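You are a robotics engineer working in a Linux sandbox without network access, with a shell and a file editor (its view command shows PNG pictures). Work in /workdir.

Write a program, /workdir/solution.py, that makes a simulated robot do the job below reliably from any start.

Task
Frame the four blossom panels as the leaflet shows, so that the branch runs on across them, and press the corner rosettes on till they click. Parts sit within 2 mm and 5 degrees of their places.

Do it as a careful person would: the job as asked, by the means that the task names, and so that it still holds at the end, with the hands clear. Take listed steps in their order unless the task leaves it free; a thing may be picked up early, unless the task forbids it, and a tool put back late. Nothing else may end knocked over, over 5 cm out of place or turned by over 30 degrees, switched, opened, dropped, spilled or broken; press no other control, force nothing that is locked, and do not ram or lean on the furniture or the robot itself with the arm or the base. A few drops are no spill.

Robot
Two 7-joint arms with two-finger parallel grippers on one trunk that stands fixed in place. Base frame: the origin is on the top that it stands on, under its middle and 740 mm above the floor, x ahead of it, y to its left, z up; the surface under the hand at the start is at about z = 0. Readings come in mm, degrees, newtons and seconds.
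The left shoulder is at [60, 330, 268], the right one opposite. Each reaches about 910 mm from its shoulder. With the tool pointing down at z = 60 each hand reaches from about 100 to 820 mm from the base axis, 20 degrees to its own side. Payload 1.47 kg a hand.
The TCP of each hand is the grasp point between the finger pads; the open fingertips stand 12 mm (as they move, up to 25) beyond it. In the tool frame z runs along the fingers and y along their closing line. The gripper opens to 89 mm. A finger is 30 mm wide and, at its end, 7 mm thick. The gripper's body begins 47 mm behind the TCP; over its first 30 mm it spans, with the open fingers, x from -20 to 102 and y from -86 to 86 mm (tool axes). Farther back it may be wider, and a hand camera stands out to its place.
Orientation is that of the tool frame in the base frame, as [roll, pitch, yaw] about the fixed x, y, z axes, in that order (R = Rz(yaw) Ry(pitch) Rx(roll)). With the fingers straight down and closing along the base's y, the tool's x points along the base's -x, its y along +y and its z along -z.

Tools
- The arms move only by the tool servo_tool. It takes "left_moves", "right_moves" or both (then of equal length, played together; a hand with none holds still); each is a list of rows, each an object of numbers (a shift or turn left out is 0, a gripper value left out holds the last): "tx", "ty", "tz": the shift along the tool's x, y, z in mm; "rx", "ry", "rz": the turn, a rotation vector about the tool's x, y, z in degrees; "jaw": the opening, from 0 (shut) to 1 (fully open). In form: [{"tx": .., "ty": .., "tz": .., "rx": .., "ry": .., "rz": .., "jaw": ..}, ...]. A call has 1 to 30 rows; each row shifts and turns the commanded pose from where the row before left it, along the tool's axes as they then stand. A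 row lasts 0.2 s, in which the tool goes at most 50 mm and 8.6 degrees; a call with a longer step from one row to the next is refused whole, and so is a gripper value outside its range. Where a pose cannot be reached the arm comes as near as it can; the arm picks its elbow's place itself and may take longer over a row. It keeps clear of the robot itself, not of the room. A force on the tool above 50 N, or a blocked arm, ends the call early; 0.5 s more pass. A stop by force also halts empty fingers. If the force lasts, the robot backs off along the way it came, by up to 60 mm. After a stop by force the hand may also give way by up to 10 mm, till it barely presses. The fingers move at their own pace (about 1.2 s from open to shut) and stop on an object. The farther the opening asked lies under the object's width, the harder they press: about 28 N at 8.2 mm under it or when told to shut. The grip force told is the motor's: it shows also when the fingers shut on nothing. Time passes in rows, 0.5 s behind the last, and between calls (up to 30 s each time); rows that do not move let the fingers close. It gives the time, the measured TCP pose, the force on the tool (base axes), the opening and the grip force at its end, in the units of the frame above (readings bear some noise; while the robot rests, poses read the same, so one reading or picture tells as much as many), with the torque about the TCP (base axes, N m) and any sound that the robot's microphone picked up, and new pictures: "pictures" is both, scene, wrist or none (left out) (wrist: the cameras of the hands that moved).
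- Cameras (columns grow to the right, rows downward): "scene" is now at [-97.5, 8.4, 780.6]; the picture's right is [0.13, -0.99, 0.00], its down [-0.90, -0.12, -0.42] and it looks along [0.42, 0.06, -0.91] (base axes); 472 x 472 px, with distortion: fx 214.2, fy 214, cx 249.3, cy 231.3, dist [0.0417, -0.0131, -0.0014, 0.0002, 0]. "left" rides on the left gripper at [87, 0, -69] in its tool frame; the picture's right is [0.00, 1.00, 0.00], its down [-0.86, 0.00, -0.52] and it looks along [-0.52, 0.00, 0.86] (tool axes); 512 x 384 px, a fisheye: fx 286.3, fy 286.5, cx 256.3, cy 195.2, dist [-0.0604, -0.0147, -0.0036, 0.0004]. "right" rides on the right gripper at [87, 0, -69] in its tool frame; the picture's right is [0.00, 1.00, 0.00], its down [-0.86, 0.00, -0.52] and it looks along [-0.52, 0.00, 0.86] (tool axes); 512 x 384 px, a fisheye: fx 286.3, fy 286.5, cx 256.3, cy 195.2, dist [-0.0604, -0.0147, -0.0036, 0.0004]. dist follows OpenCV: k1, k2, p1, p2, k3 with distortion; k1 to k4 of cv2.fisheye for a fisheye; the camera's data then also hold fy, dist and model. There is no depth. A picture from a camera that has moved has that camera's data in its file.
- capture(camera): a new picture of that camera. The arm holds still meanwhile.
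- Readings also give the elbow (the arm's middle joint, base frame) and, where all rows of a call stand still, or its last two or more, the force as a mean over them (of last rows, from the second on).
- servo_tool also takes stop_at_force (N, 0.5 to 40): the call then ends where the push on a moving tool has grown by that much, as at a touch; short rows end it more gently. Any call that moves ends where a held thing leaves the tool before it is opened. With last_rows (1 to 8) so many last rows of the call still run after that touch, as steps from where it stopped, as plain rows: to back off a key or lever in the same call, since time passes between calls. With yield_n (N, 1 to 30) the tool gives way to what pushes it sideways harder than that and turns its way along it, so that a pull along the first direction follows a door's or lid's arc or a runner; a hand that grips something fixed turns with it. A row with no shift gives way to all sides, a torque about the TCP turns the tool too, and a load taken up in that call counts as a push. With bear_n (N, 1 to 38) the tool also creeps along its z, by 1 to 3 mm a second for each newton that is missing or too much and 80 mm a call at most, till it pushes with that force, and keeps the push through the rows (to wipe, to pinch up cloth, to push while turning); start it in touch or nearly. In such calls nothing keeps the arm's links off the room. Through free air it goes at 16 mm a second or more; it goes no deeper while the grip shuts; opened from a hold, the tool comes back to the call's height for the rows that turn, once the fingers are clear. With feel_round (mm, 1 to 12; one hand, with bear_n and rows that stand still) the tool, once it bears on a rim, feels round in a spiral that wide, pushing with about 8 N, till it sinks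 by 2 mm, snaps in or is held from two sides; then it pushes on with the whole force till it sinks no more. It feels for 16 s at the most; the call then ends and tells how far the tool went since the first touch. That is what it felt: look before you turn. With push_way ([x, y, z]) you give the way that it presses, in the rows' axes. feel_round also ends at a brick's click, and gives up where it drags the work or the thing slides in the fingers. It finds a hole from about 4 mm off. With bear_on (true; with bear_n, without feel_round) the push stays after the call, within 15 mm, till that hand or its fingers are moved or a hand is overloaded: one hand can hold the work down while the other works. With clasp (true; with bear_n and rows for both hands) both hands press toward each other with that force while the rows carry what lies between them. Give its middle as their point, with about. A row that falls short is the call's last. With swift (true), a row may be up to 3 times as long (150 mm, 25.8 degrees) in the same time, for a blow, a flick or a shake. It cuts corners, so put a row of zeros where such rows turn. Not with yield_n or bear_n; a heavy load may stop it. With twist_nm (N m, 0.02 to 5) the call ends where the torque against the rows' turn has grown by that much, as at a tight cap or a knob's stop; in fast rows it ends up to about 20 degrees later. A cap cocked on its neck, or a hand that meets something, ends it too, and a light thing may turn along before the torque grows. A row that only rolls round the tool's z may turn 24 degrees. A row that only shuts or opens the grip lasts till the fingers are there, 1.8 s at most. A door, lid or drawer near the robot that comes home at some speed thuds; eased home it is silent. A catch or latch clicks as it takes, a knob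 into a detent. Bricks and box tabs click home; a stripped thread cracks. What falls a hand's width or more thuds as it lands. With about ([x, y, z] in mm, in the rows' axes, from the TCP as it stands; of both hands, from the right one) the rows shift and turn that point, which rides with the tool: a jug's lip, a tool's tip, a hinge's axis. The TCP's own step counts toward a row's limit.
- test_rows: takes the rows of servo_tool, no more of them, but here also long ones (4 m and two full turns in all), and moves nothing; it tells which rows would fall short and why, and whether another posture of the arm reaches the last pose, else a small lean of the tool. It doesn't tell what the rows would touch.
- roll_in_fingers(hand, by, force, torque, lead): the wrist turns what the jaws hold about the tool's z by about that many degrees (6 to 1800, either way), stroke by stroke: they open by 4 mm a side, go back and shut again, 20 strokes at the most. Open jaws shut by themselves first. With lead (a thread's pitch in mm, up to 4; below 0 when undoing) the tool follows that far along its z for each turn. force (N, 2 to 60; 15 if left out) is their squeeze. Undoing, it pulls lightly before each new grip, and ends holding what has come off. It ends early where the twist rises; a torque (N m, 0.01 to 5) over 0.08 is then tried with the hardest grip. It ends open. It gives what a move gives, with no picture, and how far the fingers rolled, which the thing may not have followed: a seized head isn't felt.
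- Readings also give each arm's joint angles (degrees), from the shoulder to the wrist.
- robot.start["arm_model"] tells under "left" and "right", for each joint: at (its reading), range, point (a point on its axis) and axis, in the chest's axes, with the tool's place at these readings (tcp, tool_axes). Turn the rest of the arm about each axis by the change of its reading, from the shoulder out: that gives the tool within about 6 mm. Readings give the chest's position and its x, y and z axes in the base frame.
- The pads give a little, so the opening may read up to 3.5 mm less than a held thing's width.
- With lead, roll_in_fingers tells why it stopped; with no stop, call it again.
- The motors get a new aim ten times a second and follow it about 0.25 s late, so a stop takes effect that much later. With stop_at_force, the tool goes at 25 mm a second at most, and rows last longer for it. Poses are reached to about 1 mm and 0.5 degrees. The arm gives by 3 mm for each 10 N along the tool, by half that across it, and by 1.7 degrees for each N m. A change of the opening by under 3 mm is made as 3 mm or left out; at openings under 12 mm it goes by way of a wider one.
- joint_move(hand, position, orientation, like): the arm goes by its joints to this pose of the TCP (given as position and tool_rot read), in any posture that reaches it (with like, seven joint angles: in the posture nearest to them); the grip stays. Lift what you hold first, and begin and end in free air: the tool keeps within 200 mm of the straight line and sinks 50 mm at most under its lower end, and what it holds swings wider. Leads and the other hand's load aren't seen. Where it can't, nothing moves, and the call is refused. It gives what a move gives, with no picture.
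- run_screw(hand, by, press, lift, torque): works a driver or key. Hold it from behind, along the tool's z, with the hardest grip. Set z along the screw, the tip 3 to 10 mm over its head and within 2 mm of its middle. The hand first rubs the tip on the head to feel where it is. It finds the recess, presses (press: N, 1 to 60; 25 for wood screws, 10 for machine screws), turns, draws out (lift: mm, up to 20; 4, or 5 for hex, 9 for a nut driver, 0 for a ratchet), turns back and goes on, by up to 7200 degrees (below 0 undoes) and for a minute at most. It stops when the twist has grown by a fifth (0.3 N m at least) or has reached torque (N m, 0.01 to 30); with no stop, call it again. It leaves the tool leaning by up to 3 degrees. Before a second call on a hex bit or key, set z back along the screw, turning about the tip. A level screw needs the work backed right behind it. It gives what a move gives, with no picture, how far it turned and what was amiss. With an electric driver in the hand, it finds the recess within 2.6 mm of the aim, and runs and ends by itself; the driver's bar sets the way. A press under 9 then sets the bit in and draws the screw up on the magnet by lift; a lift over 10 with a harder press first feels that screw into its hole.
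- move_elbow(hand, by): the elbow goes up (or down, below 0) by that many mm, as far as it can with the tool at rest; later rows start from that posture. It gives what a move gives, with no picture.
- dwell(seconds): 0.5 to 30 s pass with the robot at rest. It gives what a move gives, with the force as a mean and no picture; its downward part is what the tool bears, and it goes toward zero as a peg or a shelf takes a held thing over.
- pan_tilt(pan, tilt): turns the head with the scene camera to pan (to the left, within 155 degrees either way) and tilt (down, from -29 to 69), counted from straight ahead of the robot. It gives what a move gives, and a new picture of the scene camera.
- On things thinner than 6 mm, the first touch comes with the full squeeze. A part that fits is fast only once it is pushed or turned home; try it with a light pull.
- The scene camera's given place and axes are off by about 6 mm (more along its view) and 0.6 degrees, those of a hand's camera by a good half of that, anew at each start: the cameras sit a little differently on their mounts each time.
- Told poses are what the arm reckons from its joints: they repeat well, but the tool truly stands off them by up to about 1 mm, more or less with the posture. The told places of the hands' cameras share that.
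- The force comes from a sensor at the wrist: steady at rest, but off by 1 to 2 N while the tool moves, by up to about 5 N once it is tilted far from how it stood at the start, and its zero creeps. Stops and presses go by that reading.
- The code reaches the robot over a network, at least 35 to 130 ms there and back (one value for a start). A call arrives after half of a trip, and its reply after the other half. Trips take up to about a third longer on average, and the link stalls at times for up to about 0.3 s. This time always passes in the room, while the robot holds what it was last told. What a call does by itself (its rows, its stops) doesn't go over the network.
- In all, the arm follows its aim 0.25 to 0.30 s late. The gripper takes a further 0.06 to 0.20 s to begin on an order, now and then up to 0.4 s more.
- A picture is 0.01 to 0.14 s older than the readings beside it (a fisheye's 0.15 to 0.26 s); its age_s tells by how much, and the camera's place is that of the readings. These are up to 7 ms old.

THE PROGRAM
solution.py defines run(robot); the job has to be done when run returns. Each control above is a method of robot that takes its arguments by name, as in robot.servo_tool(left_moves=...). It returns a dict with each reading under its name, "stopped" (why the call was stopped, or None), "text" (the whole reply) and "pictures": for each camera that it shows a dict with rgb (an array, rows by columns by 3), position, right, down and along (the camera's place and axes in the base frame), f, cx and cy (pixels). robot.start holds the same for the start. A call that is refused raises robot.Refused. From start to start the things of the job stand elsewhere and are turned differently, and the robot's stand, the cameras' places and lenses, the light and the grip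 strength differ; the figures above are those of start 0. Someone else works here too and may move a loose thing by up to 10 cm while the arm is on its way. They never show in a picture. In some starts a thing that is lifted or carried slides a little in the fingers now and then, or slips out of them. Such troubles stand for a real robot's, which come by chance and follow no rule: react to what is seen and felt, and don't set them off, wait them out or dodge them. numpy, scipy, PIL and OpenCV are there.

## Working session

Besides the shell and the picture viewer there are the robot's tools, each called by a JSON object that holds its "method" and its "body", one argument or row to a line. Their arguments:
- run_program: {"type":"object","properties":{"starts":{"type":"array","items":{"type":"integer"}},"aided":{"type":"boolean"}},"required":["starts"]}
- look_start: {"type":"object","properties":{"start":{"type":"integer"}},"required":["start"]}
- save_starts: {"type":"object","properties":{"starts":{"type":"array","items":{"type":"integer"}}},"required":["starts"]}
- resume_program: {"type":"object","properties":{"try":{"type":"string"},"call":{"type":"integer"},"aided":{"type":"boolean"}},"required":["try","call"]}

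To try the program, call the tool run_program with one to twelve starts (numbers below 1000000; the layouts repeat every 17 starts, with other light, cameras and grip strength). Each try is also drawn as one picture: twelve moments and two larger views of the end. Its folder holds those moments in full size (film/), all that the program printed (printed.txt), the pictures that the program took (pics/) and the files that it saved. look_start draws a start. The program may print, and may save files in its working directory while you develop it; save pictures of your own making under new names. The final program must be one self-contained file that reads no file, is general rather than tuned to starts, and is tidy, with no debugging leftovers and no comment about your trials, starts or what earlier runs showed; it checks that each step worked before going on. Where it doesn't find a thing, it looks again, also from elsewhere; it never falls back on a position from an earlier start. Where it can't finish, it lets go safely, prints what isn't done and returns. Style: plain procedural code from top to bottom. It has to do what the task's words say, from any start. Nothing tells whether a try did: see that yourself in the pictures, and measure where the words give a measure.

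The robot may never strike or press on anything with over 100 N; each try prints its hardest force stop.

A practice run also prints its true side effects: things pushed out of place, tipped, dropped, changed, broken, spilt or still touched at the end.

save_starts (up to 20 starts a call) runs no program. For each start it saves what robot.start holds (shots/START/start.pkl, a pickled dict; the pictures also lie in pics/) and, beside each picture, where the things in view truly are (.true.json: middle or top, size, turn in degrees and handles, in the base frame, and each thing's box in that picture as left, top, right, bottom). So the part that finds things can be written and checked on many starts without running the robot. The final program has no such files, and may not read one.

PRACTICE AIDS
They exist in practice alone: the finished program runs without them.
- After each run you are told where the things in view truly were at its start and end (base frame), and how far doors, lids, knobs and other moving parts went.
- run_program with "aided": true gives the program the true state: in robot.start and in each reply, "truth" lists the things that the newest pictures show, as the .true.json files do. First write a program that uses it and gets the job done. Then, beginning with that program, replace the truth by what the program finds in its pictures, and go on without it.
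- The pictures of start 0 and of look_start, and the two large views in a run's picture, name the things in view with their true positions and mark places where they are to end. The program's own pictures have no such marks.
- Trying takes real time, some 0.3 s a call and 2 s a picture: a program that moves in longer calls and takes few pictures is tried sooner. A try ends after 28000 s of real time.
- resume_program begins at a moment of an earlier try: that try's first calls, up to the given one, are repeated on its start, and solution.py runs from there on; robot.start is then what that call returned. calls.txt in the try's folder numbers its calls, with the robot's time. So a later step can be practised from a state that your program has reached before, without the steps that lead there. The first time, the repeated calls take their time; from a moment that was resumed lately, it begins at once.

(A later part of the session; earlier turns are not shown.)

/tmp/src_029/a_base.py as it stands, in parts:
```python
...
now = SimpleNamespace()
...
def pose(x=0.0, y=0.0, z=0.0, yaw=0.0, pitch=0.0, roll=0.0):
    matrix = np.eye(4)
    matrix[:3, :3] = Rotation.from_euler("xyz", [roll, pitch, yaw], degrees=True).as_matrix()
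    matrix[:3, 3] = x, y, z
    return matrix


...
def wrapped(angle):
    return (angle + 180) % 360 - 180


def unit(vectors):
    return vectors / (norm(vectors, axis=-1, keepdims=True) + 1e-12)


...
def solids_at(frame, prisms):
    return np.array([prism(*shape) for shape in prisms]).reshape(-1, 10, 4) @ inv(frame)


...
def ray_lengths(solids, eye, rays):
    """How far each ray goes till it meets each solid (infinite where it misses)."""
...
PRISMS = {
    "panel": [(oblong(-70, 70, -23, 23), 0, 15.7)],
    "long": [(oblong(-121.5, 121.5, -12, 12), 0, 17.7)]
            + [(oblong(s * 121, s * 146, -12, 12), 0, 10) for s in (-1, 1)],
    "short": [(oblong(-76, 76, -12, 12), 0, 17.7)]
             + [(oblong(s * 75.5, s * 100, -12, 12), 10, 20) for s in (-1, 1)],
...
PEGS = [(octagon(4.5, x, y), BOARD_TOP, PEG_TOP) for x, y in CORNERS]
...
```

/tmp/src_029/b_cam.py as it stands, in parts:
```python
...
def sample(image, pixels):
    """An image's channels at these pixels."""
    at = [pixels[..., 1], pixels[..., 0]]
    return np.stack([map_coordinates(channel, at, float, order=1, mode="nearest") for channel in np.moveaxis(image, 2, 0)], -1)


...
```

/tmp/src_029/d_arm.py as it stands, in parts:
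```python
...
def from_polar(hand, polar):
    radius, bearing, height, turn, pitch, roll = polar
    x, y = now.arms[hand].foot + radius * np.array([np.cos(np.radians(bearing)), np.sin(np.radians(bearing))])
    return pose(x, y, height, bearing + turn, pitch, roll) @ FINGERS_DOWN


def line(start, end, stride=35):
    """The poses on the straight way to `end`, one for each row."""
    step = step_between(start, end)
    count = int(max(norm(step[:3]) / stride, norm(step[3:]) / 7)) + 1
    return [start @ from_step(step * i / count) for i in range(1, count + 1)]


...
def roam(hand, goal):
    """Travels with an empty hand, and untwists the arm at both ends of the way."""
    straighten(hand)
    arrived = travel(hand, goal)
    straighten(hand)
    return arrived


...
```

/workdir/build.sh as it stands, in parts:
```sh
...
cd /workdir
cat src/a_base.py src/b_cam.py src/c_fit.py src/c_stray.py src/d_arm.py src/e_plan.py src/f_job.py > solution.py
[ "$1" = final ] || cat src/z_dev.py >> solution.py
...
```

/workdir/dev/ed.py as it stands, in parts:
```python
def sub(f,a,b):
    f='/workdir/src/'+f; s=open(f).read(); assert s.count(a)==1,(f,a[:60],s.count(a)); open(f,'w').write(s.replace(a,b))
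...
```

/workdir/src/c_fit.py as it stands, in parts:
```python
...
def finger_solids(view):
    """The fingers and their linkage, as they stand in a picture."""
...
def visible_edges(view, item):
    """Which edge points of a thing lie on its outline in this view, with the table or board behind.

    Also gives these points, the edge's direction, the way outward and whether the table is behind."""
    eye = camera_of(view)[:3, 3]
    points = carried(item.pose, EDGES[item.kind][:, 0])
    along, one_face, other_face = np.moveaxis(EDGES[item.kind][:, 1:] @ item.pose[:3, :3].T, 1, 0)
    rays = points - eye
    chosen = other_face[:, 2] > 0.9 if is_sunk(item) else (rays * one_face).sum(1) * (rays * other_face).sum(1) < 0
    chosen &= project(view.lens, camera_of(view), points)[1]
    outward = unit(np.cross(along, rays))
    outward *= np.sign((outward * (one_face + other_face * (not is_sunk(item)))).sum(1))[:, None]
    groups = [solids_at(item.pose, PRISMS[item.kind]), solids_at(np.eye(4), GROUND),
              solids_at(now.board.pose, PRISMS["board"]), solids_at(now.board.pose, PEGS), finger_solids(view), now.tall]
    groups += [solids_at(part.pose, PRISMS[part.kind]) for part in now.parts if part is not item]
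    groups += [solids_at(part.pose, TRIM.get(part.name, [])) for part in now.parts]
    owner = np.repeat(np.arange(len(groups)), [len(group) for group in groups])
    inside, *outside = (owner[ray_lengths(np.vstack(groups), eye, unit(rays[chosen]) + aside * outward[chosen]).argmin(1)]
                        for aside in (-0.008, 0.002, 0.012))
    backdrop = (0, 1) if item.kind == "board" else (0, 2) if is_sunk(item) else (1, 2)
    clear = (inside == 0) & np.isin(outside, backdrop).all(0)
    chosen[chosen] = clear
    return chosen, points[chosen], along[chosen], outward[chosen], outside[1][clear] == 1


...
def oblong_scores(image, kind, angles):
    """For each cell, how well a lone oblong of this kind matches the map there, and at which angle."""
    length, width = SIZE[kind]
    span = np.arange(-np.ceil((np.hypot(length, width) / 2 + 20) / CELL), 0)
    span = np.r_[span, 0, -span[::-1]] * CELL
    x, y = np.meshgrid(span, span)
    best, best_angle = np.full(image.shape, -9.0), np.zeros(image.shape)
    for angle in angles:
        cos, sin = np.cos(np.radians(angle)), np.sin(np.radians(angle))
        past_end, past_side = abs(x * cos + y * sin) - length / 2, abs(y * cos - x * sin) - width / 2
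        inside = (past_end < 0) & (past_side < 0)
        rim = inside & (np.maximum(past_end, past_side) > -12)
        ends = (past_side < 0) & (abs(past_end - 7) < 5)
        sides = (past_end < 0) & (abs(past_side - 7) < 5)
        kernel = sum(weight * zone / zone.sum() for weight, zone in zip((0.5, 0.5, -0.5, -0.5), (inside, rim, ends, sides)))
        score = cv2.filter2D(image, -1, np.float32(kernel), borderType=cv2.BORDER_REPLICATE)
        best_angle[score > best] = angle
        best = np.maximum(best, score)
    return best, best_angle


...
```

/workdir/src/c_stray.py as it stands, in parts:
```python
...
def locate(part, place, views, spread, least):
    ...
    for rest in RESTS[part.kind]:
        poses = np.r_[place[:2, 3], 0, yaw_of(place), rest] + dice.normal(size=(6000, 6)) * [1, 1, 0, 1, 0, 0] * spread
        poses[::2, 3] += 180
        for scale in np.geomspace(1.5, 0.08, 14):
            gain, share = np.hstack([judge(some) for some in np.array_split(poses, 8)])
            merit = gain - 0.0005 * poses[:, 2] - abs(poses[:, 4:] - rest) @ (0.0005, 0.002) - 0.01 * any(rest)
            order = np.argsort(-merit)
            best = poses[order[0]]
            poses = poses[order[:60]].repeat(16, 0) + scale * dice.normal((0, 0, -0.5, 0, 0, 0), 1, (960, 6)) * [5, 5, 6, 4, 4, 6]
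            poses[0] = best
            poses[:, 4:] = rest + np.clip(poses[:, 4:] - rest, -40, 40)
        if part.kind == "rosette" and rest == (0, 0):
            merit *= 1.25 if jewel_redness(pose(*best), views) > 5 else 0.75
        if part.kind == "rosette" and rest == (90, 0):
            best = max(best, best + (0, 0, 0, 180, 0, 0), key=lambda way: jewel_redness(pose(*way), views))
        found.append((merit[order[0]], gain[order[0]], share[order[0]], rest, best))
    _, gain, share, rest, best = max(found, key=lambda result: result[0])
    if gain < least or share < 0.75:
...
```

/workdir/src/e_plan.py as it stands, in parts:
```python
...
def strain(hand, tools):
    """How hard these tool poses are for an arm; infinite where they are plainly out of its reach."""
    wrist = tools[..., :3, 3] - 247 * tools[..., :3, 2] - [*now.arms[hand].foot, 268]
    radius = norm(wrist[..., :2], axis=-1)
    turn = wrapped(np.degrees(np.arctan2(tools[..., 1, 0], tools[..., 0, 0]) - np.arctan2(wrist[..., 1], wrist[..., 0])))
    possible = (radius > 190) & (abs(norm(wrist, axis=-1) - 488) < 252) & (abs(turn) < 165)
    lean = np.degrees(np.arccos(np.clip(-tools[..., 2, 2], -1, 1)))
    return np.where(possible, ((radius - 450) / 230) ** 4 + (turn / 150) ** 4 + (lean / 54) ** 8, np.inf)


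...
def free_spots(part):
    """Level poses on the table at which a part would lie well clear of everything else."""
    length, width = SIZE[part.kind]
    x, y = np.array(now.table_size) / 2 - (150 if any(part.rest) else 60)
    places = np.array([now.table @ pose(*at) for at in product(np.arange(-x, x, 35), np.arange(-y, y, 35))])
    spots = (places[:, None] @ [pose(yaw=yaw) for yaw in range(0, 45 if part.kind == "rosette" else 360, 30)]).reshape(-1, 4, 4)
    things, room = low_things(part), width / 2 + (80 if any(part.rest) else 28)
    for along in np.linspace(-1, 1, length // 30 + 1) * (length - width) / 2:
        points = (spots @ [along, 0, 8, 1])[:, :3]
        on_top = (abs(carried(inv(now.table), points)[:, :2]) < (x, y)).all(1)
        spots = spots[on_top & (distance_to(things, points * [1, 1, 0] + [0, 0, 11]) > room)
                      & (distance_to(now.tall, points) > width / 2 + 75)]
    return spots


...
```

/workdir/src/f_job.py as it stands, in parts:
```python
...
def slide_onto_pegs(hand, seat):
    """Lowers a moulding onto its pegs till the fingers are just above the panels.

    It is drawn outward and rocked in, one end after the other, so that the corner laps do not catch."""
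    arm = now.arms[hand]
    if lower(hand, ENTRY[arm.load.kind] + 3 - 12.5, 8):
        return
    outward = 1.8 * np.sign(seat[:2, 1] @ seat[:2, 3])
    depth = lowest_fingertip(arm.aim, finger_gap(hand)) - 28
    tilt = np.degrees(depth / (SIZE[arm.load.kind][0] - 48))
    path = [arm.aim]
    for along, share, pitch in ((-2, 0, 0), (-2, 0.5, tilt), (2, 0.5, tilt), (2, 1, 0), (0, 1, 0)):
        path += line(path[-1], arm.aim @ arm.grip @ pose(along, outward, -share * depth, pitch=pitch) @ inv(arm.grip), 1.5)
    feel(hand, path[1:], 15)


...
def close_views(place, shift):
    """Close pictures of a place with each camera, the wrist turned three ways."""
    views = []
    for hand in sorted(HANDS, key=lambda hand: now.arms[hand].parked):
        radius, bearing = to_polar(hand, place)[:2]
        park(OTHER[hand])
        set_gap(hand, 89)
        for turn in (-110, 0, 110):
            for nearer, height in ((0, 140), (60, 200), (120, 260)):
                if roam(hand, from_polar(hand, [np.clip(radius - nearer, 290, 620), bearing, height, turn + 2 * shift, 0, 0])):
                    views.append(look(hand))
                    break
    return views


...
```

```bash
cd /workdir && export PYTHONPATH=dev:$PYTHONPATH && python3 - <<'E'
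from ed import *
sub('b_cam.py','''    return np.stack([map_coordinates(channel, at, float, order=1, mode="nearest") for channel in np.moveaxis(image, 2, 0)], -1)
''','''    channels = np.moveaxis(image, 2, 0)
    return np.stack([map_coordinates(channel, at, float, order=1, mode="nearest") for channel in channels], -1)
''')
sub('c_fit.py','''              solids_at(now.board.pose, PRISMS["board"]), solids_at(now.board.pose, PEGS), finger_solids(view), now.tall]
''','''              solids_at(now.board.pose, PRISMS["board"]), solids_at(now.board.pose, PEGS),
              finger_solids(view), now.tall]
''')
sub('c_fit.py','''    inside, *outside = (owner[ray_lengths(np.vstack(groups), eye, unit(rays[chosen]) + aside * outward[chosen]).argmin(1)]
                        for aside in (-0.008, 0.002, 0.012))
''','''    probes = [unit(rays[chosen]) + aside * outward[chosen] for aside in (-0.008, 0.002, 0.012)]
    inside, *outside = (owner[ray_lengths(np.vstack(groups), eye, probe).argmin(1)] for probe in probes)
''')
sub('c_fit.py','''        kernel = sum(weight * zone / zone.sum() for weight, zone in zip((0.5, 0.5, -0.5, -0.5), (inside, rim, ends, sides)))
''','''        kernel = (inside / inside.sum() + rim / rim.sum() - ends / ends.sum() - sides / sides.sum()) / 2
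''')
sub('c_stray.py','''            poses = poses[order[:60]].repeat(16, 0) + scale * dice.normal((0, 0, -0.5, 0, 0, 0), 1, (960, 6)) * [5, 5, 6, 4, 4, 6]
''','''            nudges = dice.normal((0, 0, -0.5, 0, 0, 0), 1, (960, 6)) * [5, 5, 6, 4, 4, 6]
            poses = poses[order[:60]].repeat(16, 0) + scale * nudges
''')
sub('e_plan.py','''    turn = wrapped(np.degrees(np.arctan2(tools[..., 1, 0], tools[..., 0, 0]) - np.arctan2(wrist[..., 1], wrist[..., 0])))
''','''    bearing = np.arctan2(wrist[..., 1], wrist[..., 0])
    turn = wrapped(np.degrees(np.arctan2(tools[..., 1, 0], tools[..., 0, 0]) - bearing))
''')
sub('e_plan.py','''    spots = (places[:, None] @ [pose(yaw=yaw) for yaw in range(0, 45 if part.kind == "rosette" else 360, 30)]).reshape(-1, 4, 4)
''','''    turns = [pose(yaw=yaw) for yaw in range(0, 45 if part.kind == "rosette" else 360, 30)]
    spots = (places[:, None] @ turns).reshape(-1, 4, 4)
''')
sub('f_job.py','''        path += line(path[-1], arm.aim @ arm.grip @ pose(along, outward, -share * depth, pitch=pitch) @ inv(arm.grip), 1.5)
''','''        goal = arm.aim @ arm.grip @ pose(along, outward, -share * depth, pitch=pitch)
        path += line(path[-1], goal @ inv(arm.grip), 1.5)
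''')
sub('f_job.py','''                if roam(hand, from_polar(hand, [np.clip(radius - nearer, 290, 620), bearing, height, turn + 2 * shift, 0, 0])):
''','''                reach = np.clip(radius - nearer, 290, 620)
                if roam(hand, from_polar(hand, [reach, bearing, height, turn + 2 * shift, 0, 0])):
''')
E
./build.sh final; awk 'length>120{print FILENAME": "FNR": "length}' src/[a-f]_*.py; sh dev/all.sh | grep -E "cpu|Error|REDO" | cut -c1-150 | grep -v "bad 0 top 58 high rows 0 $"; grep -h "rock" runs/0{29,31}_*/log.txt | wc -l; grep -n "def feel" -A10 src/d_arm.py
```

```text
9 (9, 6) cpu 3 sim 475 bad 0 top 164 high rows 51 
16 (10, 6) cpu 5 sim 541 bad 0 top 166 high rows 11 
102
262:def feel(hand, path, force):
263-    """Moves the tool gently along these poses till it meets this force. Tells whether it did."""
264-    arm = now.arms[hand]
265-    servo(hand, rows_for(arm.aim, path), stop_at_force=force)
266-    stopped = now.read["stopped"]
267-    arm.aim = tool_pose(hand) if stopped else path[-1]
268-    if stopped and "as was asked" not in stopped:
269-        raise Trouble(stopped)
270-    return bool(stopped)
271-
272-
```

```bash
cd /workdir && wc -l solution.py && python3 -c "import ast;ast.parse(open('solution.py').read())" && tail -60 solution.py && ls runs | tail -5
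```

```text
1741 solution.py
        if place is not None:
            evidence += seek(part, place, shift, max(evidence, 0.015))
    if not evidence:
        raise Trouble(f"the {part.kind} that fell is not to be seen")
    return not any(part.rest) and underside(part, part.pose)[:, 2].max() < 7


def set_up(robot):
    now.robot, now.read = robot, robot.start
    now.leaflet, now.board, now.parts, now.calibrated, now.daring = None, None, [], False, 0
    now.arms = {hand: set_up_arm(hand) for hand in HANDS}
    now.table, now.table_size = find_table(robot.start["pictures"]["scene"])
    now.tall = room_solids()


def take_stock(attempt):
    """Frees the hands and finds the board and the parts afresh, each time from somewhat other places."""
    shift = (0, 12, -12)[attempt % 3]
    free_hands()
    lost = strays()
    if lost and not find_stray(lost[0], shift):
        return
    views = survey(shift)
    find_board(views)
    if not now.calibrated:
        calibrate(views + close_views(now.board.pose, shift))
        now.calibrated = True
    find_parts(views)
    if lost and sum(part.kind == lost[0].kind for part in now.parts) < COUNT[lost[0].kind]:
        now.parts += lost
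        raise Trouble(f"the {lost[0].kind} that fell is not made out")


def unfinished():
    """The kinds of part that are not all in place, in the leaflet's order."""
    return [kind for kind, count in COUNT.items() if len(seated(kind)) < count]


def run(robot):
    set_up(robot)
    troubles, known = 0, False
    for _ in range(MOST_STEPS):
        if not unfinished() or troubles > MOST_TROUBLES:
            break
        try:
            if known:
                advance(unfinished()[0])
                known = not strays()
            else:
                take_stock(troubles)
                known = True
        except (Trouble, robot.Refused) as trouble:
            print("Trouble:", trouble)
            troubles, known = troubles + 1, False
    with suppress(Trouble, robot.Refused):
        free_hands()
        for hand in HANDS:
            park(hand)
    for kind in unfinished():
        print(f"Not done: {COUNT[kind] - len(seated(kind))} of {COUNT[kind]} {kind} parts are not in place.")
031_start170
031_start171
031_start172
031_start177
031_start178
```

{"method": "run_program", "body": {
  "starts": [204,205,206,207,208,209,210,211,212,213,214,215]
}}

```text
start 204: the program ran to its end; ended at 736 s after 535 calls; force stops 0; side effects: none; picture: runs/032_start204/film.png
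truly, at the start (base frame, mm): frame back board middle [266.0, 78.0, 20.0], turned -93.0 degrees; white blossom panel middle [507.0, -244.0, 9.0], turned -65.0 degrees; pink blossom panel middle [294.0, -148.0, 9.0], turned -101.0 degrees; red blossom panel middle [458.0, 55.0, 9.0], turned -4.0 degrees; blue blossom panel middle [487.0, -407.0, 9.0], turned 150.0 degrees; long gilt moulding middle [302.0, 278.0, 10.0], turned -3.0 degrees; short gilt moulding middle [351.0, 408.0, 10.0], turned 180.0 degrees; long gilt moulding middle [274.0, 360.0, 10.0], turned -3.0 degrees; short gilt moulding middle [339.0, 559.0, 10.0], turned 98.0 degrees; corner rosette middle [270.0, -314.0, 8.0], turned 31.0 degrees; corner rosette middle [63.0, -172.0, 8.0], turned -54.0 degrees; corner rosette middle [159.0, -206.0, 8.0], turned -160.0 degrees; corner rosette middle [331.0, -226.0, 8.0], turned 110.0 degrees; leaflet middle [665.0, 125.0, 133.0], turned -89.0 degrees
truly, at the end (base frame, mm): frame back board middle [265.0, 78.0, 20.0], turned -93.0 degrees; white blossom panel middle [270.0, 171.0, 18.0], turned -93.0 degrees; pink blossom panel middle [267.0, 109.0, 18.0], turned -93.0 degrees; red blossom panel middle [265.0, 48.0, 18.0], turned -93.0 degrees; blue blossom panel middle [259.0, -14.0, 18.0], turned -93.0 degrees; long gilt moulding middle [354.0, 73.0, 22.0], turned -93.0 degrees; short gilt moulding middle [259.0, -56.0, 22.0], turned 177.0 degrees; long gilt moulding middle [177.0, 83.0, 22.0], turned -93.0 degrees; short gilt moulding middle [273.0, 212.0, 22.0], turned -3.0 degrees; corner rosette middle [347.0, -60.0, 40.0], turned 42.0 degrees; corner rosette middle [184.0, 216.0, 40.0], turned 176.0 degrees; corner rosette middle [360.0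, 208.0, 40.0], turned 132.0 degrees; corner rosette middle [171.0, -51.0, 40.0], turned 87.0 degrees

start 205: the program ran to its end; ended at 1396 s after 941 calls; force stops 0; side effects: none; picture: runs/032_start205/film.png
truly, at the start (base frame, mm): frame back board middle [330.0, 150.0, 20.0], turned -90.0 degrees; white blossom panel middle [441.0, -141.0, 9.0], turned 83.0 degrees; pink blossom panel middle [237.0, -82.0, 9.0], turned -61.0 degrees; red blossom panel middle [435.0, -52.0, 9.0], turned 84.0 degrees; blue blossom panel middle [254.0, -214.0, 9.0], turned -94.0 degrees; long gilt moulding middle [302.0, 346.0, 10.0], turned 7.0 degrees; short gilt moulding middle [373.0, 597.0, 10.0], turned -12.0 degrees; long gilt moulding middle [247.0, 443.0, 10.0], turned -13.0 degrees; short gilt moulding middle [308.0, 531.0, 10.0], turned 2.0 degrees; corner rosette middle [572.0, -201.0, 8.0], turned 155.0 degrees; corner rosette middle [124.0, 34.0, 8.0], turned -116.0 degrees; corner rosette middle [219.0, -339.0, 8.0], turned 140.0 degrees; corner rosette middle [358.0, -278.0, 8.0], turned 89.0 degrees; leaflet middle [618.0, 207.0, 133.0], turned -91.0 degrees
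truly, at the end (base frame, mm): frame back board middle [331.0, 149.0, 20.0], turned -90.0 degrees; white blossom panel middle [332.0, 243.0, 18.0], turned -90.0 degrees; pink blossom panel middle [331.0, 180.0, 18.0], turned -90.0 degrees; red blossom panel middle [332.0, 118.0, 18.0], turned -90.0 degrees; blue blossom panel middle [328.0, 56.0, 18.0], turned -90.0 degrees; long gilt moulding middle [420.0, 149.0, 22.0], turned -90.0 degrees; short gilt moulding middle [330.0, 15.0, 22.0], turned 180.0 degrees; long gilt moulding middle [243.0, 150.0, 22.0], turned -90.0 degrees; short gilt moulding middle [331.0, 284.0, 22.0], turned 0.0 degrees; corner rosette middle [419.0, 283.0, 40.0], turned -137.0 degrees; corner rosette middle [243.0, 16.0, 40.0], turned 180.0 degrees; corner rosette middle [243.0, 284.0, 40.0], turned -46.0 degrees; corner rosette middle [419.0, 15.0, 40.0], turned 91.0 degrees
Trouble: stopped in row 5 (left hand): the held thing left the tool; the commanded pose is now the measured one
Trouble: the short does not sit in the fingers as it should
Trouble: stopped in row 11 (left hand): the held thing left the tool; the commanded pose is now the measured one

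start 206: the program ran to its end; ended at 805 s after 596 calls; force stops 0; side effects: none; picture: runs/032_start206/film.png
truly, at the start (base frame, mm): frame back board middle [341.0, 110.0, 20.0], turned 26.0 degrees; white blossom panel middle [394.0, -420.0, 9.0], turned -143.0 degrees; pink blossom panel middle [253.0, -101.0, 9.0], turned -87.0 degrees; red blossom panel middle [559.0, -193.0, 9.0], turned 75.0 degrees; blue blossom panel middle [349.0, -191.0, 9.0], turned -100.0 degrees; long gilt moulding middle [338.0, 309.0, 10.0], turned 2.0 degrees; short gilt moulding middle [380.0, 416.0, 10.0], turned 0.0 degrees; long gilt moulding middle [409.0, 369.0, 10.0], turned -1.0 degrees; short gilt moulding middle [409.0, 509.0, 10.0], turned -179.0 degrees; corner rosette middle [224.0, -221.0, 8.0], turned 158.0 degrees; corner rosette middle [360.0, -281.0, 8.0], turned -87.0 degrees; corner rosette middle [139.0, -256.0, 8.0], turned 124.0 degrees; corner rosette middle [526.0, -298.0, 8.0], turned 87.0 degrees; leaflet middle [659.0, 88.0, 133.0], turned -92.0 degrees
truly, at the end (base frame, mm): frame back board middle [341.0, 109.0, 20.0], turned 26.0 degrees; white blossom panel middle [425.0, 150.0, 18.0], turned -154.0 degrees; pink blossom panel middle [369.0, 122.0, 18.0], turned -154.0 degrees; red blossom panel middle [314.0, 95.0, 18.0], turned -154.0 degrees; blue blossom panel middle [256.0, 70.0, 18.0], turned -154.0 degrees; long gilt moulding middle [380.0, 29.0, 22.0], turned 26.0 degrees; short gilt moulding middle [461.0, 167.0, 22.0], turned -64.0 degrees; long gilt moulding middle [302.0, 188.0, 22.0], turned 26.0 degrees; short gilt moulding middle [220.0, 50.0, 22.0], turned 116.0 degrees; corner rosette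 middle [259.0, -29.0, 40.0], turned -154.0 degrees; corner rosette middle [182.0, 129.0, 40.0], turned 28.0 degrees; corner rosette middle [423.0, 246.0, 40.0], turned 71.0 degrees; corner rosette middle [500.0, 88.0, 40.0], turned 115.0 degrees
Trouble: the rosette is not where it was

start 207: the program ran to its end; ended at 1790 s after 1216 calls; force stops 0; side effects: none; picture: runs/032_start207/film.png
truly, at the start (base frame, mm): frame back board middle [331.0, -13.0, 20.0], turned -14.0 degrees; white blossom panel middle [477.0, -487.0, 9.0], turned -111.0 degrees; pink blossom panel middle [250.0, -224.0, 9.0], turned -62.0 degrees; red blossom panel middle [425.0, -218.0, 9.0], turned 87.0 degrees; blue blossom panel middle [526.0, -329.0, 9.0], turned 129.0 degrees; long gilt moulding middle [341.0, 179.0, 10.0], turned -3.0 degrees; short gilt moulding middle [385.0, 464.0, 10.0], turned -17.0 degrees; long gilt moulding middle [297.0, 254.0, 10.0], turned 8.0 degrees; short gilt moulding middle [394.0, 349.0, 10.0], turned 8.0 degrees; corner rosette middle [282.0, -312.0, 8.0], turned -149.0 degrees; corner rosette middle [408.0, -291.0, 8.0], turned 89.0 degrees; corner rosette middle [600.0, -229.0, 8.0], turned -73.0 degrees; corner rosette middle [349.0, -346.0, 8.0], turned -58.0 degrees; leaflet middle [663.0, 58.0, 133.0], turned -90.0 degrees
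truly, at the end (base frame, mm): frame back board middle [322.0, -10.0, 20.0], turned -15.0 degrees; white blossom panel middle [233.0, 13.0, 18.0], turned -15.0 degrees; pink blossom panel middle [292.0, -2.0, 18.0], turned -14.0 degrees; red blossom panel middle [352.0, -18.0, 18.0], turned -14.0 degrees; blue blossom panel middle [411.0, -36.0, 18.0], turned -14.0 degrees; long gilt moulding middle [300.0, -95.0, 22.0], turned -14.0 degrees; short gilt moulding middle [452.0, -44.0, 22.0], turned 76.0 degrees; long gilt moulding middle [345.0, 75.0, 22.0], turned 165.0 degrees; short gilt moulding middle [192.0, 24.0, 22.0], turned 76.0 degrees; corner rosette middle [170.0, -62.0, 40.0], turned -149.0 degrees; corner rosette middle [474.0, 42.0, 40.0], turned 121.0 degrees; corner rosette middle [215.0, 109.0, 40.0], turned -105.0 degrees; corner rosette middle [430.0, -129.0, 40.0], turned -61.0 degrees
Trouble: stopped in row 13 (left hand): the held thing left the tool; the commanded pose is now the measured one
Trouble: the short will not go in
Trouble: the short does not sit in the fingers as it should
Trouble: stopped in row 11 (right hand): the held thing left the tool; the commanded pose is now the measured one
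Trouble: no rosette found that a hand can take
Trouble: the rosette is not on its peg

start 208: the program ran to its end; ended at 1499 s after 1068 calls; force stops 0; side effects: none; picture: runs/032_start208/film.png
truly, at the start (base frame, mm): frame back board middle [284.0, -49.0, 20.0], turned -1.0 degrees; white blossom panel middle [650.0, -335.0, 9.0], turned -147.0 degrees; pink blossom panel middle [169.0, -242.0, 9.0], turned -176.0 degrees; red blossom panel middle [286.0, -576.0, 9.0], turned -104.0 degrees; blue blossom panel middle [92.0, -539.0, 9.0], turned 147.0 degrees; long gilt moulding middle [401.0, 115.0, 10.0], turned 1.0 degrees; short gilt moulding middle [404.0, 258.0, 10.0], turned 4.0 degrees; long gilt moulding middle [379.0, 164.0, 10.0], turned -2.0 degrees; short gilt moulding middle [348.0, 380.0, 10.0], turned -3.0 degrees; corner rosette middle [348.0, -206.0, 8.0], turned -88.0 degrees; corner rosette middle [337.0, -466.0, 8.0], turned -90.0 degrees; corner rosette middle [135.0, -412.0, 8.0], turned 130.0 degrees; corner rosette middle [351.0, -291.0, 8.0], turned 53.0 degrees; leaflet middle [667.0, -20.0, 133.0], turned -92.0 degrees
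truly, at the end (base frame, mm): frame back board middle [275.0, -46.0, 20.0], turned -1.0 degrees; white blossom panel middle [369.0, -47.0, 18.0], turned 179.0 degrees; pink blossom panel middle [307.0, -46.0, 18.0], turned 179.0 degrees; red blossom panel middle [245.0, -46.0, 18.0], turned 179.0 degrees; blue blossom panel middle [183.0, -43.0, 18.0], turned 179.0 degrees; long gilt moulding middle [277.0, 42.0, 22.0], turned -1.0 degrees; short gilt moulding middle [410.0, -48.0, 22.0], turned -91.0 degrees; long gilt moulding middle [275.0, -135.0, 22.0], turned -1.0 degrees; short gilt moulding middle [141.0, -44.0, 22.0], turned 89.0 degrees; corner rosette middle [408.0, -136.0, 40.0], turned -90.0 degrees; corner rosette middle [143.0, 44.0, 40.0], turned 1.0 degrees; corner rosette middle [140.0, -132.0, 40.0], turned 178.0 degrees; corner rosette middle [411.0, 40.0, 40.0], turned 134.0 degrees
Trouble: the short will not go in
Trouble: stopped in row 5 (left hand): the held thing left the tool; the commanded pose is now the measured one
Trouble: stopped in row 5 (left hand): the held thing left the tool; the commanded pose is now the measured one
Trouble: stopped in row 5 (left hand): the held thing left the tool; the commanded pose is now the measured one

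start 209: the program ran to its end; ended at 1863 s after 1538 calls; force stops 0; side effects: none; picture: runs/032_start209/film.png
truly, at the start (base frame, mm): frame back board middle [365.0, 200.0, 20.0], turned -175.0 degrees; white blossom panel middle [615.0, -208.0, 9.0], turned 96.0 degrees; pink blossom panel middle [285.0, -39.0, 9.0], turned -160.0 degrees; red blossom panel middle [534.0, -98.0, 9.0], turned 94.0 degrees; blue blossom panel middle [487.0, -381.0, 9.0], turned 95.0 degrees; long gilt moulding middle [406.0, 528.0, 10.0], turned -6.0 degrees; short gilt moulding middle [366.0, 425.0, 10.0], turned -2.0 degrees; long gilt moulding middle [356.0, 360.0, 10.0], turned -2.0 degrees; short gilt moulding middle [397.0, 469.0, 10.0], turned 0.0 degrees; corner rosette middle [203.0, -300.0, 8.0], turned 91.0 degrees; corner rosette middle [340.0, -227.0, 8.0], turned 11.0 degrees; corner rosette middle [207.0, -119.0, 8.0], turned 35.0 degrees; corner rosette middle [229.0, -186.0, 8.0], turned 45.0 degrees; leaflet middle [666.0, 169.0, 133.0], turned -90.0 degrees
truly, at the end (base frame, mm): frame back board middle [365.0, 200.0, 20.0], turned -174.0 degrees; white blossom panel middle [458.0, 209.0, 18.0], turned -174.0 degrees; pink blossom panel middle [396.0, 204.0, 18.0], turned -174.0 degrees; red blossom panel middle [335.0, 197.0, 18.0], turned -174.0 degrees; blue blossom panel middle [273.0, 193.0, 18.0], turned -174.0 degrees; long gilt moulding middle [356.0, 288.0, 22.0], turned 6.0 degrees; short gilt moulding middle [231.0, 187.0, 22.0], turned -84.0 degrees; long gilt moulding middle [374.0, 112.0, 22.0], turned 6.0 degrees; short gilt moulding middle [499.0, 214.0, 22.0], turned -85.0 degrees; corner rosette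 middle [507.0, 126.0, 40.0], turned 95.0 degrees; corner rosette middle [241.0, 99.0, 40.0], turned -174.0 degrees; corner rosette middle [490.0, 301.0, 40.0], turned 96.0 degrees; corner rosette middle [223.0, 275.0, 40.0], turned 6.0 degrees
Trouble: stopped in row 5 (right hand): the held thing left the tool; the commanded pose is now the measured one
Trouble: the panel does not lie in its seat
Trouble: stopped in row 14 (right hand): the held thing left the tool; the commanded pose is now the measured one
Trouble: stopped in row 5 (left hand): the held thing left the tool; the commanded pose is now the measured one
Trouble: stopped in row 4 (left hand): the held thing left the tool; the commanded pose is now the measured one

start 210: the program ran to its end; ended at 1011 s after 711 calls; force stops 0; side effects: none; picture: runs/032_start210/film.png
truly, at the start (base frame, mm): frame back board middle [396.0, 244.0, 20.0], turned -2.0 degrees; white blossom panel middle [401.0, -122.0, 9.0], turned -32.0 degrees; pink blossom panel middle [562.0, -208.0, 9.0], turned -169.0 degrees; red blossom panel middle [364.0, 62.0, 9.0], turned -128.0 degrees; blue blossom panel middle [149.0, -43.0, 9.0], turned -92.0 degrees; long gilt moulding middle [255.0, 402.0, 10.0], turned 0.0 degrees; short gilt moulding middle [388.0, 517.0, 10.0], turned 0.0 degrees; long gilt moulding middle [267.0, 455.0, 10.0], turned -4.0 degrees; short gilt moulding middle [304.0, 576.0, 10.0], turned -175.0 degrees; corner rosette middle [179.0, 115.0, 8.0], turned 110.0 degrees; corner rosette middle [281.0, -276.0, 8.0], turned 16.0 degrees; corner rosette middle [218.0, -280.0, 8.0], turned -7.0 degrees; corner rosette middle [187.0, -200.0, 8.0], turned 3.0 degrees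; leaflet middle [669.0, 219.0, 133.0], turned -91.0 degrees
truly, at the end (base frame, mm): frame back board middle [393.0, 242.0, 20.0], turned -2.0 degrees; white blossom panel middle [300.0, 245.0, 18.0], turned -2.0 degrees; pink blossom panel middle [362.0, 242.0, 18.0], turned -2.0 degrees; red blossom panel middle [424.0, 241.0, 18.0], turned -2.0 degrees; blue blossom panel middle [486.0, 236.0, 18.0], turned -2.0 degrees; long gilt moulding middle [390.0, 153.0, 22.0], turned -2.0 degrees; short gilt moulding middle [527.0, 238.0, 22.0], turned -92.0 degrees; long gilt moulding middle [396.0, 330.0, 22.0], turned -2.0 degrees; short gilt moulding middle [259.0, 247.0, 22.0], turned 88.0 degrees; corner rosette middle [524.0, 149.0, 40.0], turned 89.0 degrees; corner rosette middle [256.0, 159.0, 40.0], turned 43.0 degrees; corner rosette middle [530.0, 325.0, 40.0], turned 41.0 degrees; corner rosette middle [262.0, 334.0, 40.0], turned 43.0 degrees
Trouble: stopped in row 6 (left hand): the held thing left the tool; the commanded pose is now the measured one
Trouble: stopped in row 5 (left hand): the held thing left the tool; the commanded pose is now the measured one

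start 211: the program ran to its end; ended at 885 s after 622 calls; force stops 0; side effects: none; picture: runs/032_start211/film.png
truly, at the start (base frame, mm): frame back board middle [236.0, -114.0, 20.0], turned 153.0 degrees; white blossom panel middle [668.0, -325.0, 9.0], turned 80.0 degrees; pink blossom panel middle [253.0, -321.0, 9.0], turned -80.0 degrees; red blossom panel middle [458.0, -376.0, 9.0], turned 76.0 degrees; blue blossom panel middle [190.0, -489.0, 9.0], turned 166.0 degrees; long gilt moulding middle [389.0, 90.0, 10.0], turned -8.0 degrees; short gilt moulding middle [357.0, 235.0, 10.0], turned -2.0 degrees; long gilt moulding middle [388.0, 160.0, 10.0], turned 4.0 degrees; short gilt moulding middle [274.0, 385.0, 10.0], turned -134.0 degrees; corner rosette middle [446.0, -286.0, 8.0], turned 33.0 degrees; corner rosette middle [294.0, -480.0, 8.0], turned 82.0 degrees; corner rosette middle [271.0, -403.0, 8.0], turned -9.0 degrees; corner rosette middle [263.0, -543.0, 8.0], turned -142.0 degrees; leaflet middle [659.0, 16.0, 133.0], turned -90.0 degrees
truly, at the end (base frame, mm): frame back board middle [236.0, -115.0, 20.0], turned 153.0 degrees; white blossom panel middle [153.0, -73.0, 18.0], turned -27.0 degrees; pink blossom panel middle [209.0, -101.0, 18.0], turned -27.0 degrees; red blossom panel middle [264.0, -129.0, 18.0], turned -27.0 degrees; blue blossom panel middle [318.0, -160.0, 18.0], turned -27.0 degrees; long gilt moulding middle [277.0, -36.0, 22.0], turned -27.0 degrees; short gilt moulding middle [355.0, -176.0, 22.0], turned -117.0 degrees; long gilt moulding middle [196.0, -193.0, 22.0], turned -27.0 degrees; short gilt moulding middle [116.0, -54.0, 22.0], turned 63.0 degrees; corner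 rosette middle [157.0, 25.0, 40.0], turned 109.0 degrees; corner rosette middle [76.0, -131.0, 40.0], turned 107.0 degrees; corner rosette middle [315.0, -254.0, 40.0], turned 17.0 degrees; corner rosette middle [395.0, -98.0, 40.0], turned -72.0 degrees
Trouble: the panel is not where it was

start 212: the program ran to its end; ended at 958 s after 693 calls; force stops 0; side effects: none; picture: runs/032_start212/film.png
truly, at the start (base frame, mm): frame back board middle [338.0, -43.0, 20.0], turned -88.0 degrees; white blossom panel middle [513.0, -287.0, 9.0], turned 85.0 degrees; pink blossom panel middle [109.0, -14.0, 9.0], turned 158.0 degrees; red blossom panel middle [499.0, -426.0, 9.0], turned -105.0 degrees; blue blossom panel middle [301.0, -265.0, 9.0], turned 102.0 degrees; long gilt moulding middle [286.0, 207.0, 10.0], turned -1.0 degrees; short gilt moulding middle [352.0, 317.0, 10.0], turned 1.0 degrees; long gilt moulding middle [310.0, 260.0, 10.0], turned 179.0 degrees; short gilt moulding middle [325.0, 455.0, 10.0], turned 136.0 degrees; corner rosette middle [392.0, -383.0, 8.0], turned -94.0 degrees; corner rosette middle [189.0, -214.0, 8.0], turned 127.0 degrees; corner rosette middle [485.0, -172.0, 8.0], turned 25.0 degrees; corner rosette middle [233.0, -416.0, 8.0], turned 162.0 degrees; leaflet middle [621.0, 118.0, 133.0], turned -90.0 degrees
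truly, at the end (base frame, mm): frame back board middle [338.0, -42.0, 20.0], turned -88.0 degrees; white blossom panel middle [335.0, 51.0, 18.0], turned -88.0 degrees; pink blossom panel middle [337.0, -11.0, 18.0], turned -88.0 degrees; red blossom panel middle [340.0, -73.0, 18.0], turned -88.0 degrees; blue blossom panel middle [338.0, -136.0, 18.0], turned -88.0 degrees; long gilt moulding middle [250.0, -45.0, 22.0], turned 92.0 degrees; short gilt moulding middle [342.0, -176.0, 22.0], turned 2.0 degrees; long gilt moulding middle [426.0, -39.0, 22.0], turned 92.0 degrees; short gilt moulding middle [334.0, 92.0, 22.0], turned -178.0 degrees; corner rosette middle [254.0, -179.0, 40.0], turned -42.0 degrees; corner rosette middle [422.0, 94.0, 40.0], turned 93.0 degrees; corner rosette middle [246.0, 89.0, 40.0], turned 92.0 degrees; corner rosette middle [430.0, -174.0, 40.0], turned 44.0 degrees
Trouble: stopped in row 6 (right hand): the held thing left the tool; the commanded pose is now the measured one

start 213: the program ran to its end; ended at 1060 s after 741 calls; force stops 0; side effects: none; picture: runs/032_start213/film.png
truly, at the start (base frame, mm): frame back board middle [336.0, 272.0, 20.0], turned 91.0 degrees; white blossom panel middle [551.0, -98.0, 9.0], turned -61.0 degrees; pink blossom panel middle [266.0, -17.0, 9.0], turned 64.0 degrees; red blossom panel middle [509.0, 30.0, 9.0], turned 85.0 degrees; blue blossom panel middle [372.0, -170.0, 9.0], turned -32.0 degrees; long gilt moulding middle [309.0, 457.0, 10.0], turned 2.0 degrees; short gilt moulding middle [306.0, 582.0, 10.0], turned 1.0 degrees; long gilt moulding middle [312.0, 515.0, 10.0], turned 1.0 degrees; short gilt moulding middle [274.0, 703.0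, 10.0], turned -134.0 degrees; corner rosette middle [89.0, -96.0, 8.0], turned -76.0 degrees; corner rosette middle [239.0, -124.0, 8.0], turned 40.0 degrees; corner rosette middle [267.0, -181.0, 8.0], turned -14.0 degrees; corner rosette middle [141.0, -190.0, 8.0], turned -42.0 degrees; leaflet middle [612.0, 323.0, 133.0], turned -92.0 degrees
truly, at the end (base frame, mm): frame back board middle [336.0, 271.0, 20.0], turned 91.0 degrees; white blossom panel middle [333.0, 363.0, 18.0], turned -89.0 degrees; pink blossom panel middle [335.0, 302.0, 18.0], turned -89.0 degrees; red blossom panel middle [337.0, 240.0, 18.0], turned -89.0 degrees; blue blossom panel middle [335.0, 178.0, 18.0], turned -89.0 degrees; long gilt moulding middle [424.0, 272.0, 22.0], turned -89.0 degrees; short gilt moulding middle [338.0, 137.0, 22.0], turned 1.0 degrees; long gilt moulding middle [247.0, 269.0, 22.0], turned 91.0 degrees; short gilt moulding middle [333.0, 405.0, 22.0], turned -179.0 degrees; corner rosette middle [245.0, 403.0, 40.0], turned -7.0 degrees; corner rosette middle [421.0, 407.0, 40.0], turned 138.0 degrees; corner rosette middle [426.0, 139.0, 40.0], turned 47.0 degrees; corner rosette middle [250.0, 135.0, 40.0], turned -134.0 degrees
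Trouble: stopped in row 5 (left hand): the held thing left the tool; the commanded pose is now the measured one
Trouble: stopped in row 5 (right hand): the held thing left the tool; the commanded pose is now the measured one
Trouble: the panel is not where it was

start 214: the program ran to its end; ended at 791 s after 602 calls; force stops 0; side effects: none; picture: runs/032_start214/film.png
truly, at the start (base frame, mm): frame back board middle [449.0, 140.0, 20.0], turned -140.0 degrees; white blossom panel middle [203.0, -307.0, 9.0], turned -62.0 degrees; pink blossom panel middle [256.0, -100.0, 9.0], turned -42.0 degrees; red blossom panel middle [438.0, -137.0, 9.0], turned -144.0 degrees; blue blossom panel middle [240.0, 326.0, 9.0], turned 162.0 degrees; long gilt moulding middle [556.0, 303.0, 10.0], turned -49.0 degrees; short gilt moulding middle [726.0, 483.0, 10.0], turned 153.0 degrees; long gilt moulding middle [598.0, 355.0, 10.0], turned -42.0 degrees; short gilt moulding middle [647.0, 436.0, 10.0], turned -54.0 degrees; corner rosette middle [195.0, 193.0, 8.0], turned 139.0 degrees; corner rosette middle [193.0, -53.0, 8.0], turned -13.0 degrees; corner rosette middle [139.0, 72.0, 8.0], turned 21.0 degrees; corner rosette middle [432.0, -234.0, 8.0], turned 90.0 degrees; leaflet middle [705.0, 54.0, 133.0], turned -131.0 degrees
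truly, at the end (base frame, mm): frame back board middle [450.0, 140.0, 20.0], turned -140.0 degrees; white blossom panel middle [522.0, 199.0, 18.0], turned -140.0 degrees; pink blossom panel middle [473.0, 160.0, 18.0], turned -140.0 degrees; red blossom panel middle [427.0, 120.0, 18.0], turned -140.0 degrees; blue blossom panel middle [377.0, 82.0, 18.0], turned -140.0 degrees; long gilt moulding middle [393.0, 207.0, 22.0], turned 40.0 degrees; short gilt moulding middle [553.0, 226.0, 22.0], turned 130.0 degrees; long gilt moulding middle [506.0, 72.0, 22.0], turned 40.0 degrees; short gilt moulding middle [347.0, 54.0, 22.0], turned -50.0 degrees; corner rosette middle [496.0, 293.0, 40.0], turned -141.0 degrees; corner rosette middle [291.0, 121.0, 40.0], turned -3.0 degrees; corner rosette middle [609.0, 158.0, 40.0], turned 131.0 degrees; corner rosette middle [404.0, -14.0, 40.0], turned 131.0 degrees

start 215: the program ran to its end; ended at 2134 s after 1437 calls; force stops 0; side effects: none; picture: runs/032_start215/film.png
truly, at the start (base frame, mm): frame back board middle [330.0, -33.0, 20.0], turned -93.0 degrees; white blossom panel middle [472.0, -386.0, 9.0], turned -98.0 degrees; pink blossom panel middle [100.0, -189.0, 9.0], turned 105.0 degrees; red blossom panel middle [381.0, -273.0, 9.0], turned -83.0 degrees; blue blossom panel middle [195.0, -329.0, 9.0], turned -66.0 degrees; long gilt moulding middle [340.0, 150.0, 10.0], turned 0.0 degrees; short gilt moulding middle [343.0, 260.0, 10.0], turned 0.0 degrees; long gilt moulding middle [341.0, 205.0, 10.0], turned 5.0 degrees; short gilt moulding middle [139.0, 351.0, 10.0], turned 87.0 degrees; corner rosette middle [393.0, -490.0, 8.0], turned 53.0 degrees; corner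 rosette middle [306.0, -396.0, 8.0], turned 119.0 degrees; corner rosette middle [625.0, -423.0, 8.0], turned -172.0 degrees; corner rosette middle [530.0, -289.0, 8.0], turned -41.0 degrees; leaflet middle [610.0, -34.0, 133.0], turned -88.0 degrees
truly, at the end (base frame, mm): frame back board middle [330.0, -35.0, 20.0], turned -93.0 degrees; white blossom panel middle [335.0, 59.0, 18.0], turned -93.0 degrees; pink blossom panel middle [332.0, -4.0, 18.0], turned -93.0 degrees; red blossom panel middle [330.0, -66.0, 18.0], turned -93.0 degrees; blue blossom panel middle [323.0, -128.0, 18.0], turned -93.0 degrees; long gilt moulding middle [242.0, -31.0, 22.0], turned -93.0 degrees; short gilt moulding middle [336.0, 99.0, 22.0], turned -3.0 degrees; long gilt moulding middle [419.0, -39.0, 22.0], turned -93.0 degrees; short gilt moulding middle [324.0, -168.0, 22.0], turned 177.0 degrees; corner rosette middle [249.0, 104.0, 40.0], turned 177.0 degrees; corner rosette middle [425.0, 95.0, 40.0], turned 87.0 degrees; corner rosette middle [236.0, -164.0, 40.0], turned 83.0 degrees; corner rosette middle [412.0, -173.0, 40.0], turned 42.0 degrees
Trouble: the panel is not where it was
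Trouble: the panel has slipped out of the fingers
Trouble: the panel does not sit in the fingers as it should
Trouble: stopped in row 7 (right hand): the held thing left the tool; the commanded pose is now the measured one
Trouble: stopped in row 7 (right hand): the held thing left the tool; the commanded pose is now the measured one
Trouble: stopped in row 5 (right hand): the held thing left the tool; the commanded pose is now the measured one
```

```bash
cd /workdir && ls runs/032_start207 && cat runs/032_start207/printed.txt && grep -il "blocked" runs/032_*/calls.txt runs/032_*/printed.txt; head -5 runs/032_start207/calls.txt
```

```text
calls.txt
film
film.png
pics
printed.txt
solution.py
Trouble: stopped in row 13 (left hand): the held thing left the tool; the commanded pose is now the measured one
Trouble: the short will not go in
Trouble: the short does not sit in the fingers as it should
Trouble: stopped in row 11 (right hand): the held thing left the tool; the commanded pose is now the measured one
Trouble: no rosette found that a hand can take
Trouble: the rosette is not on its peg
1 0.1 s test_rows
2 0.9 s servo_tool
3 7.5 s servo_tool
4 8.5 s servo_tool
5 10.2 s joint_move
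```

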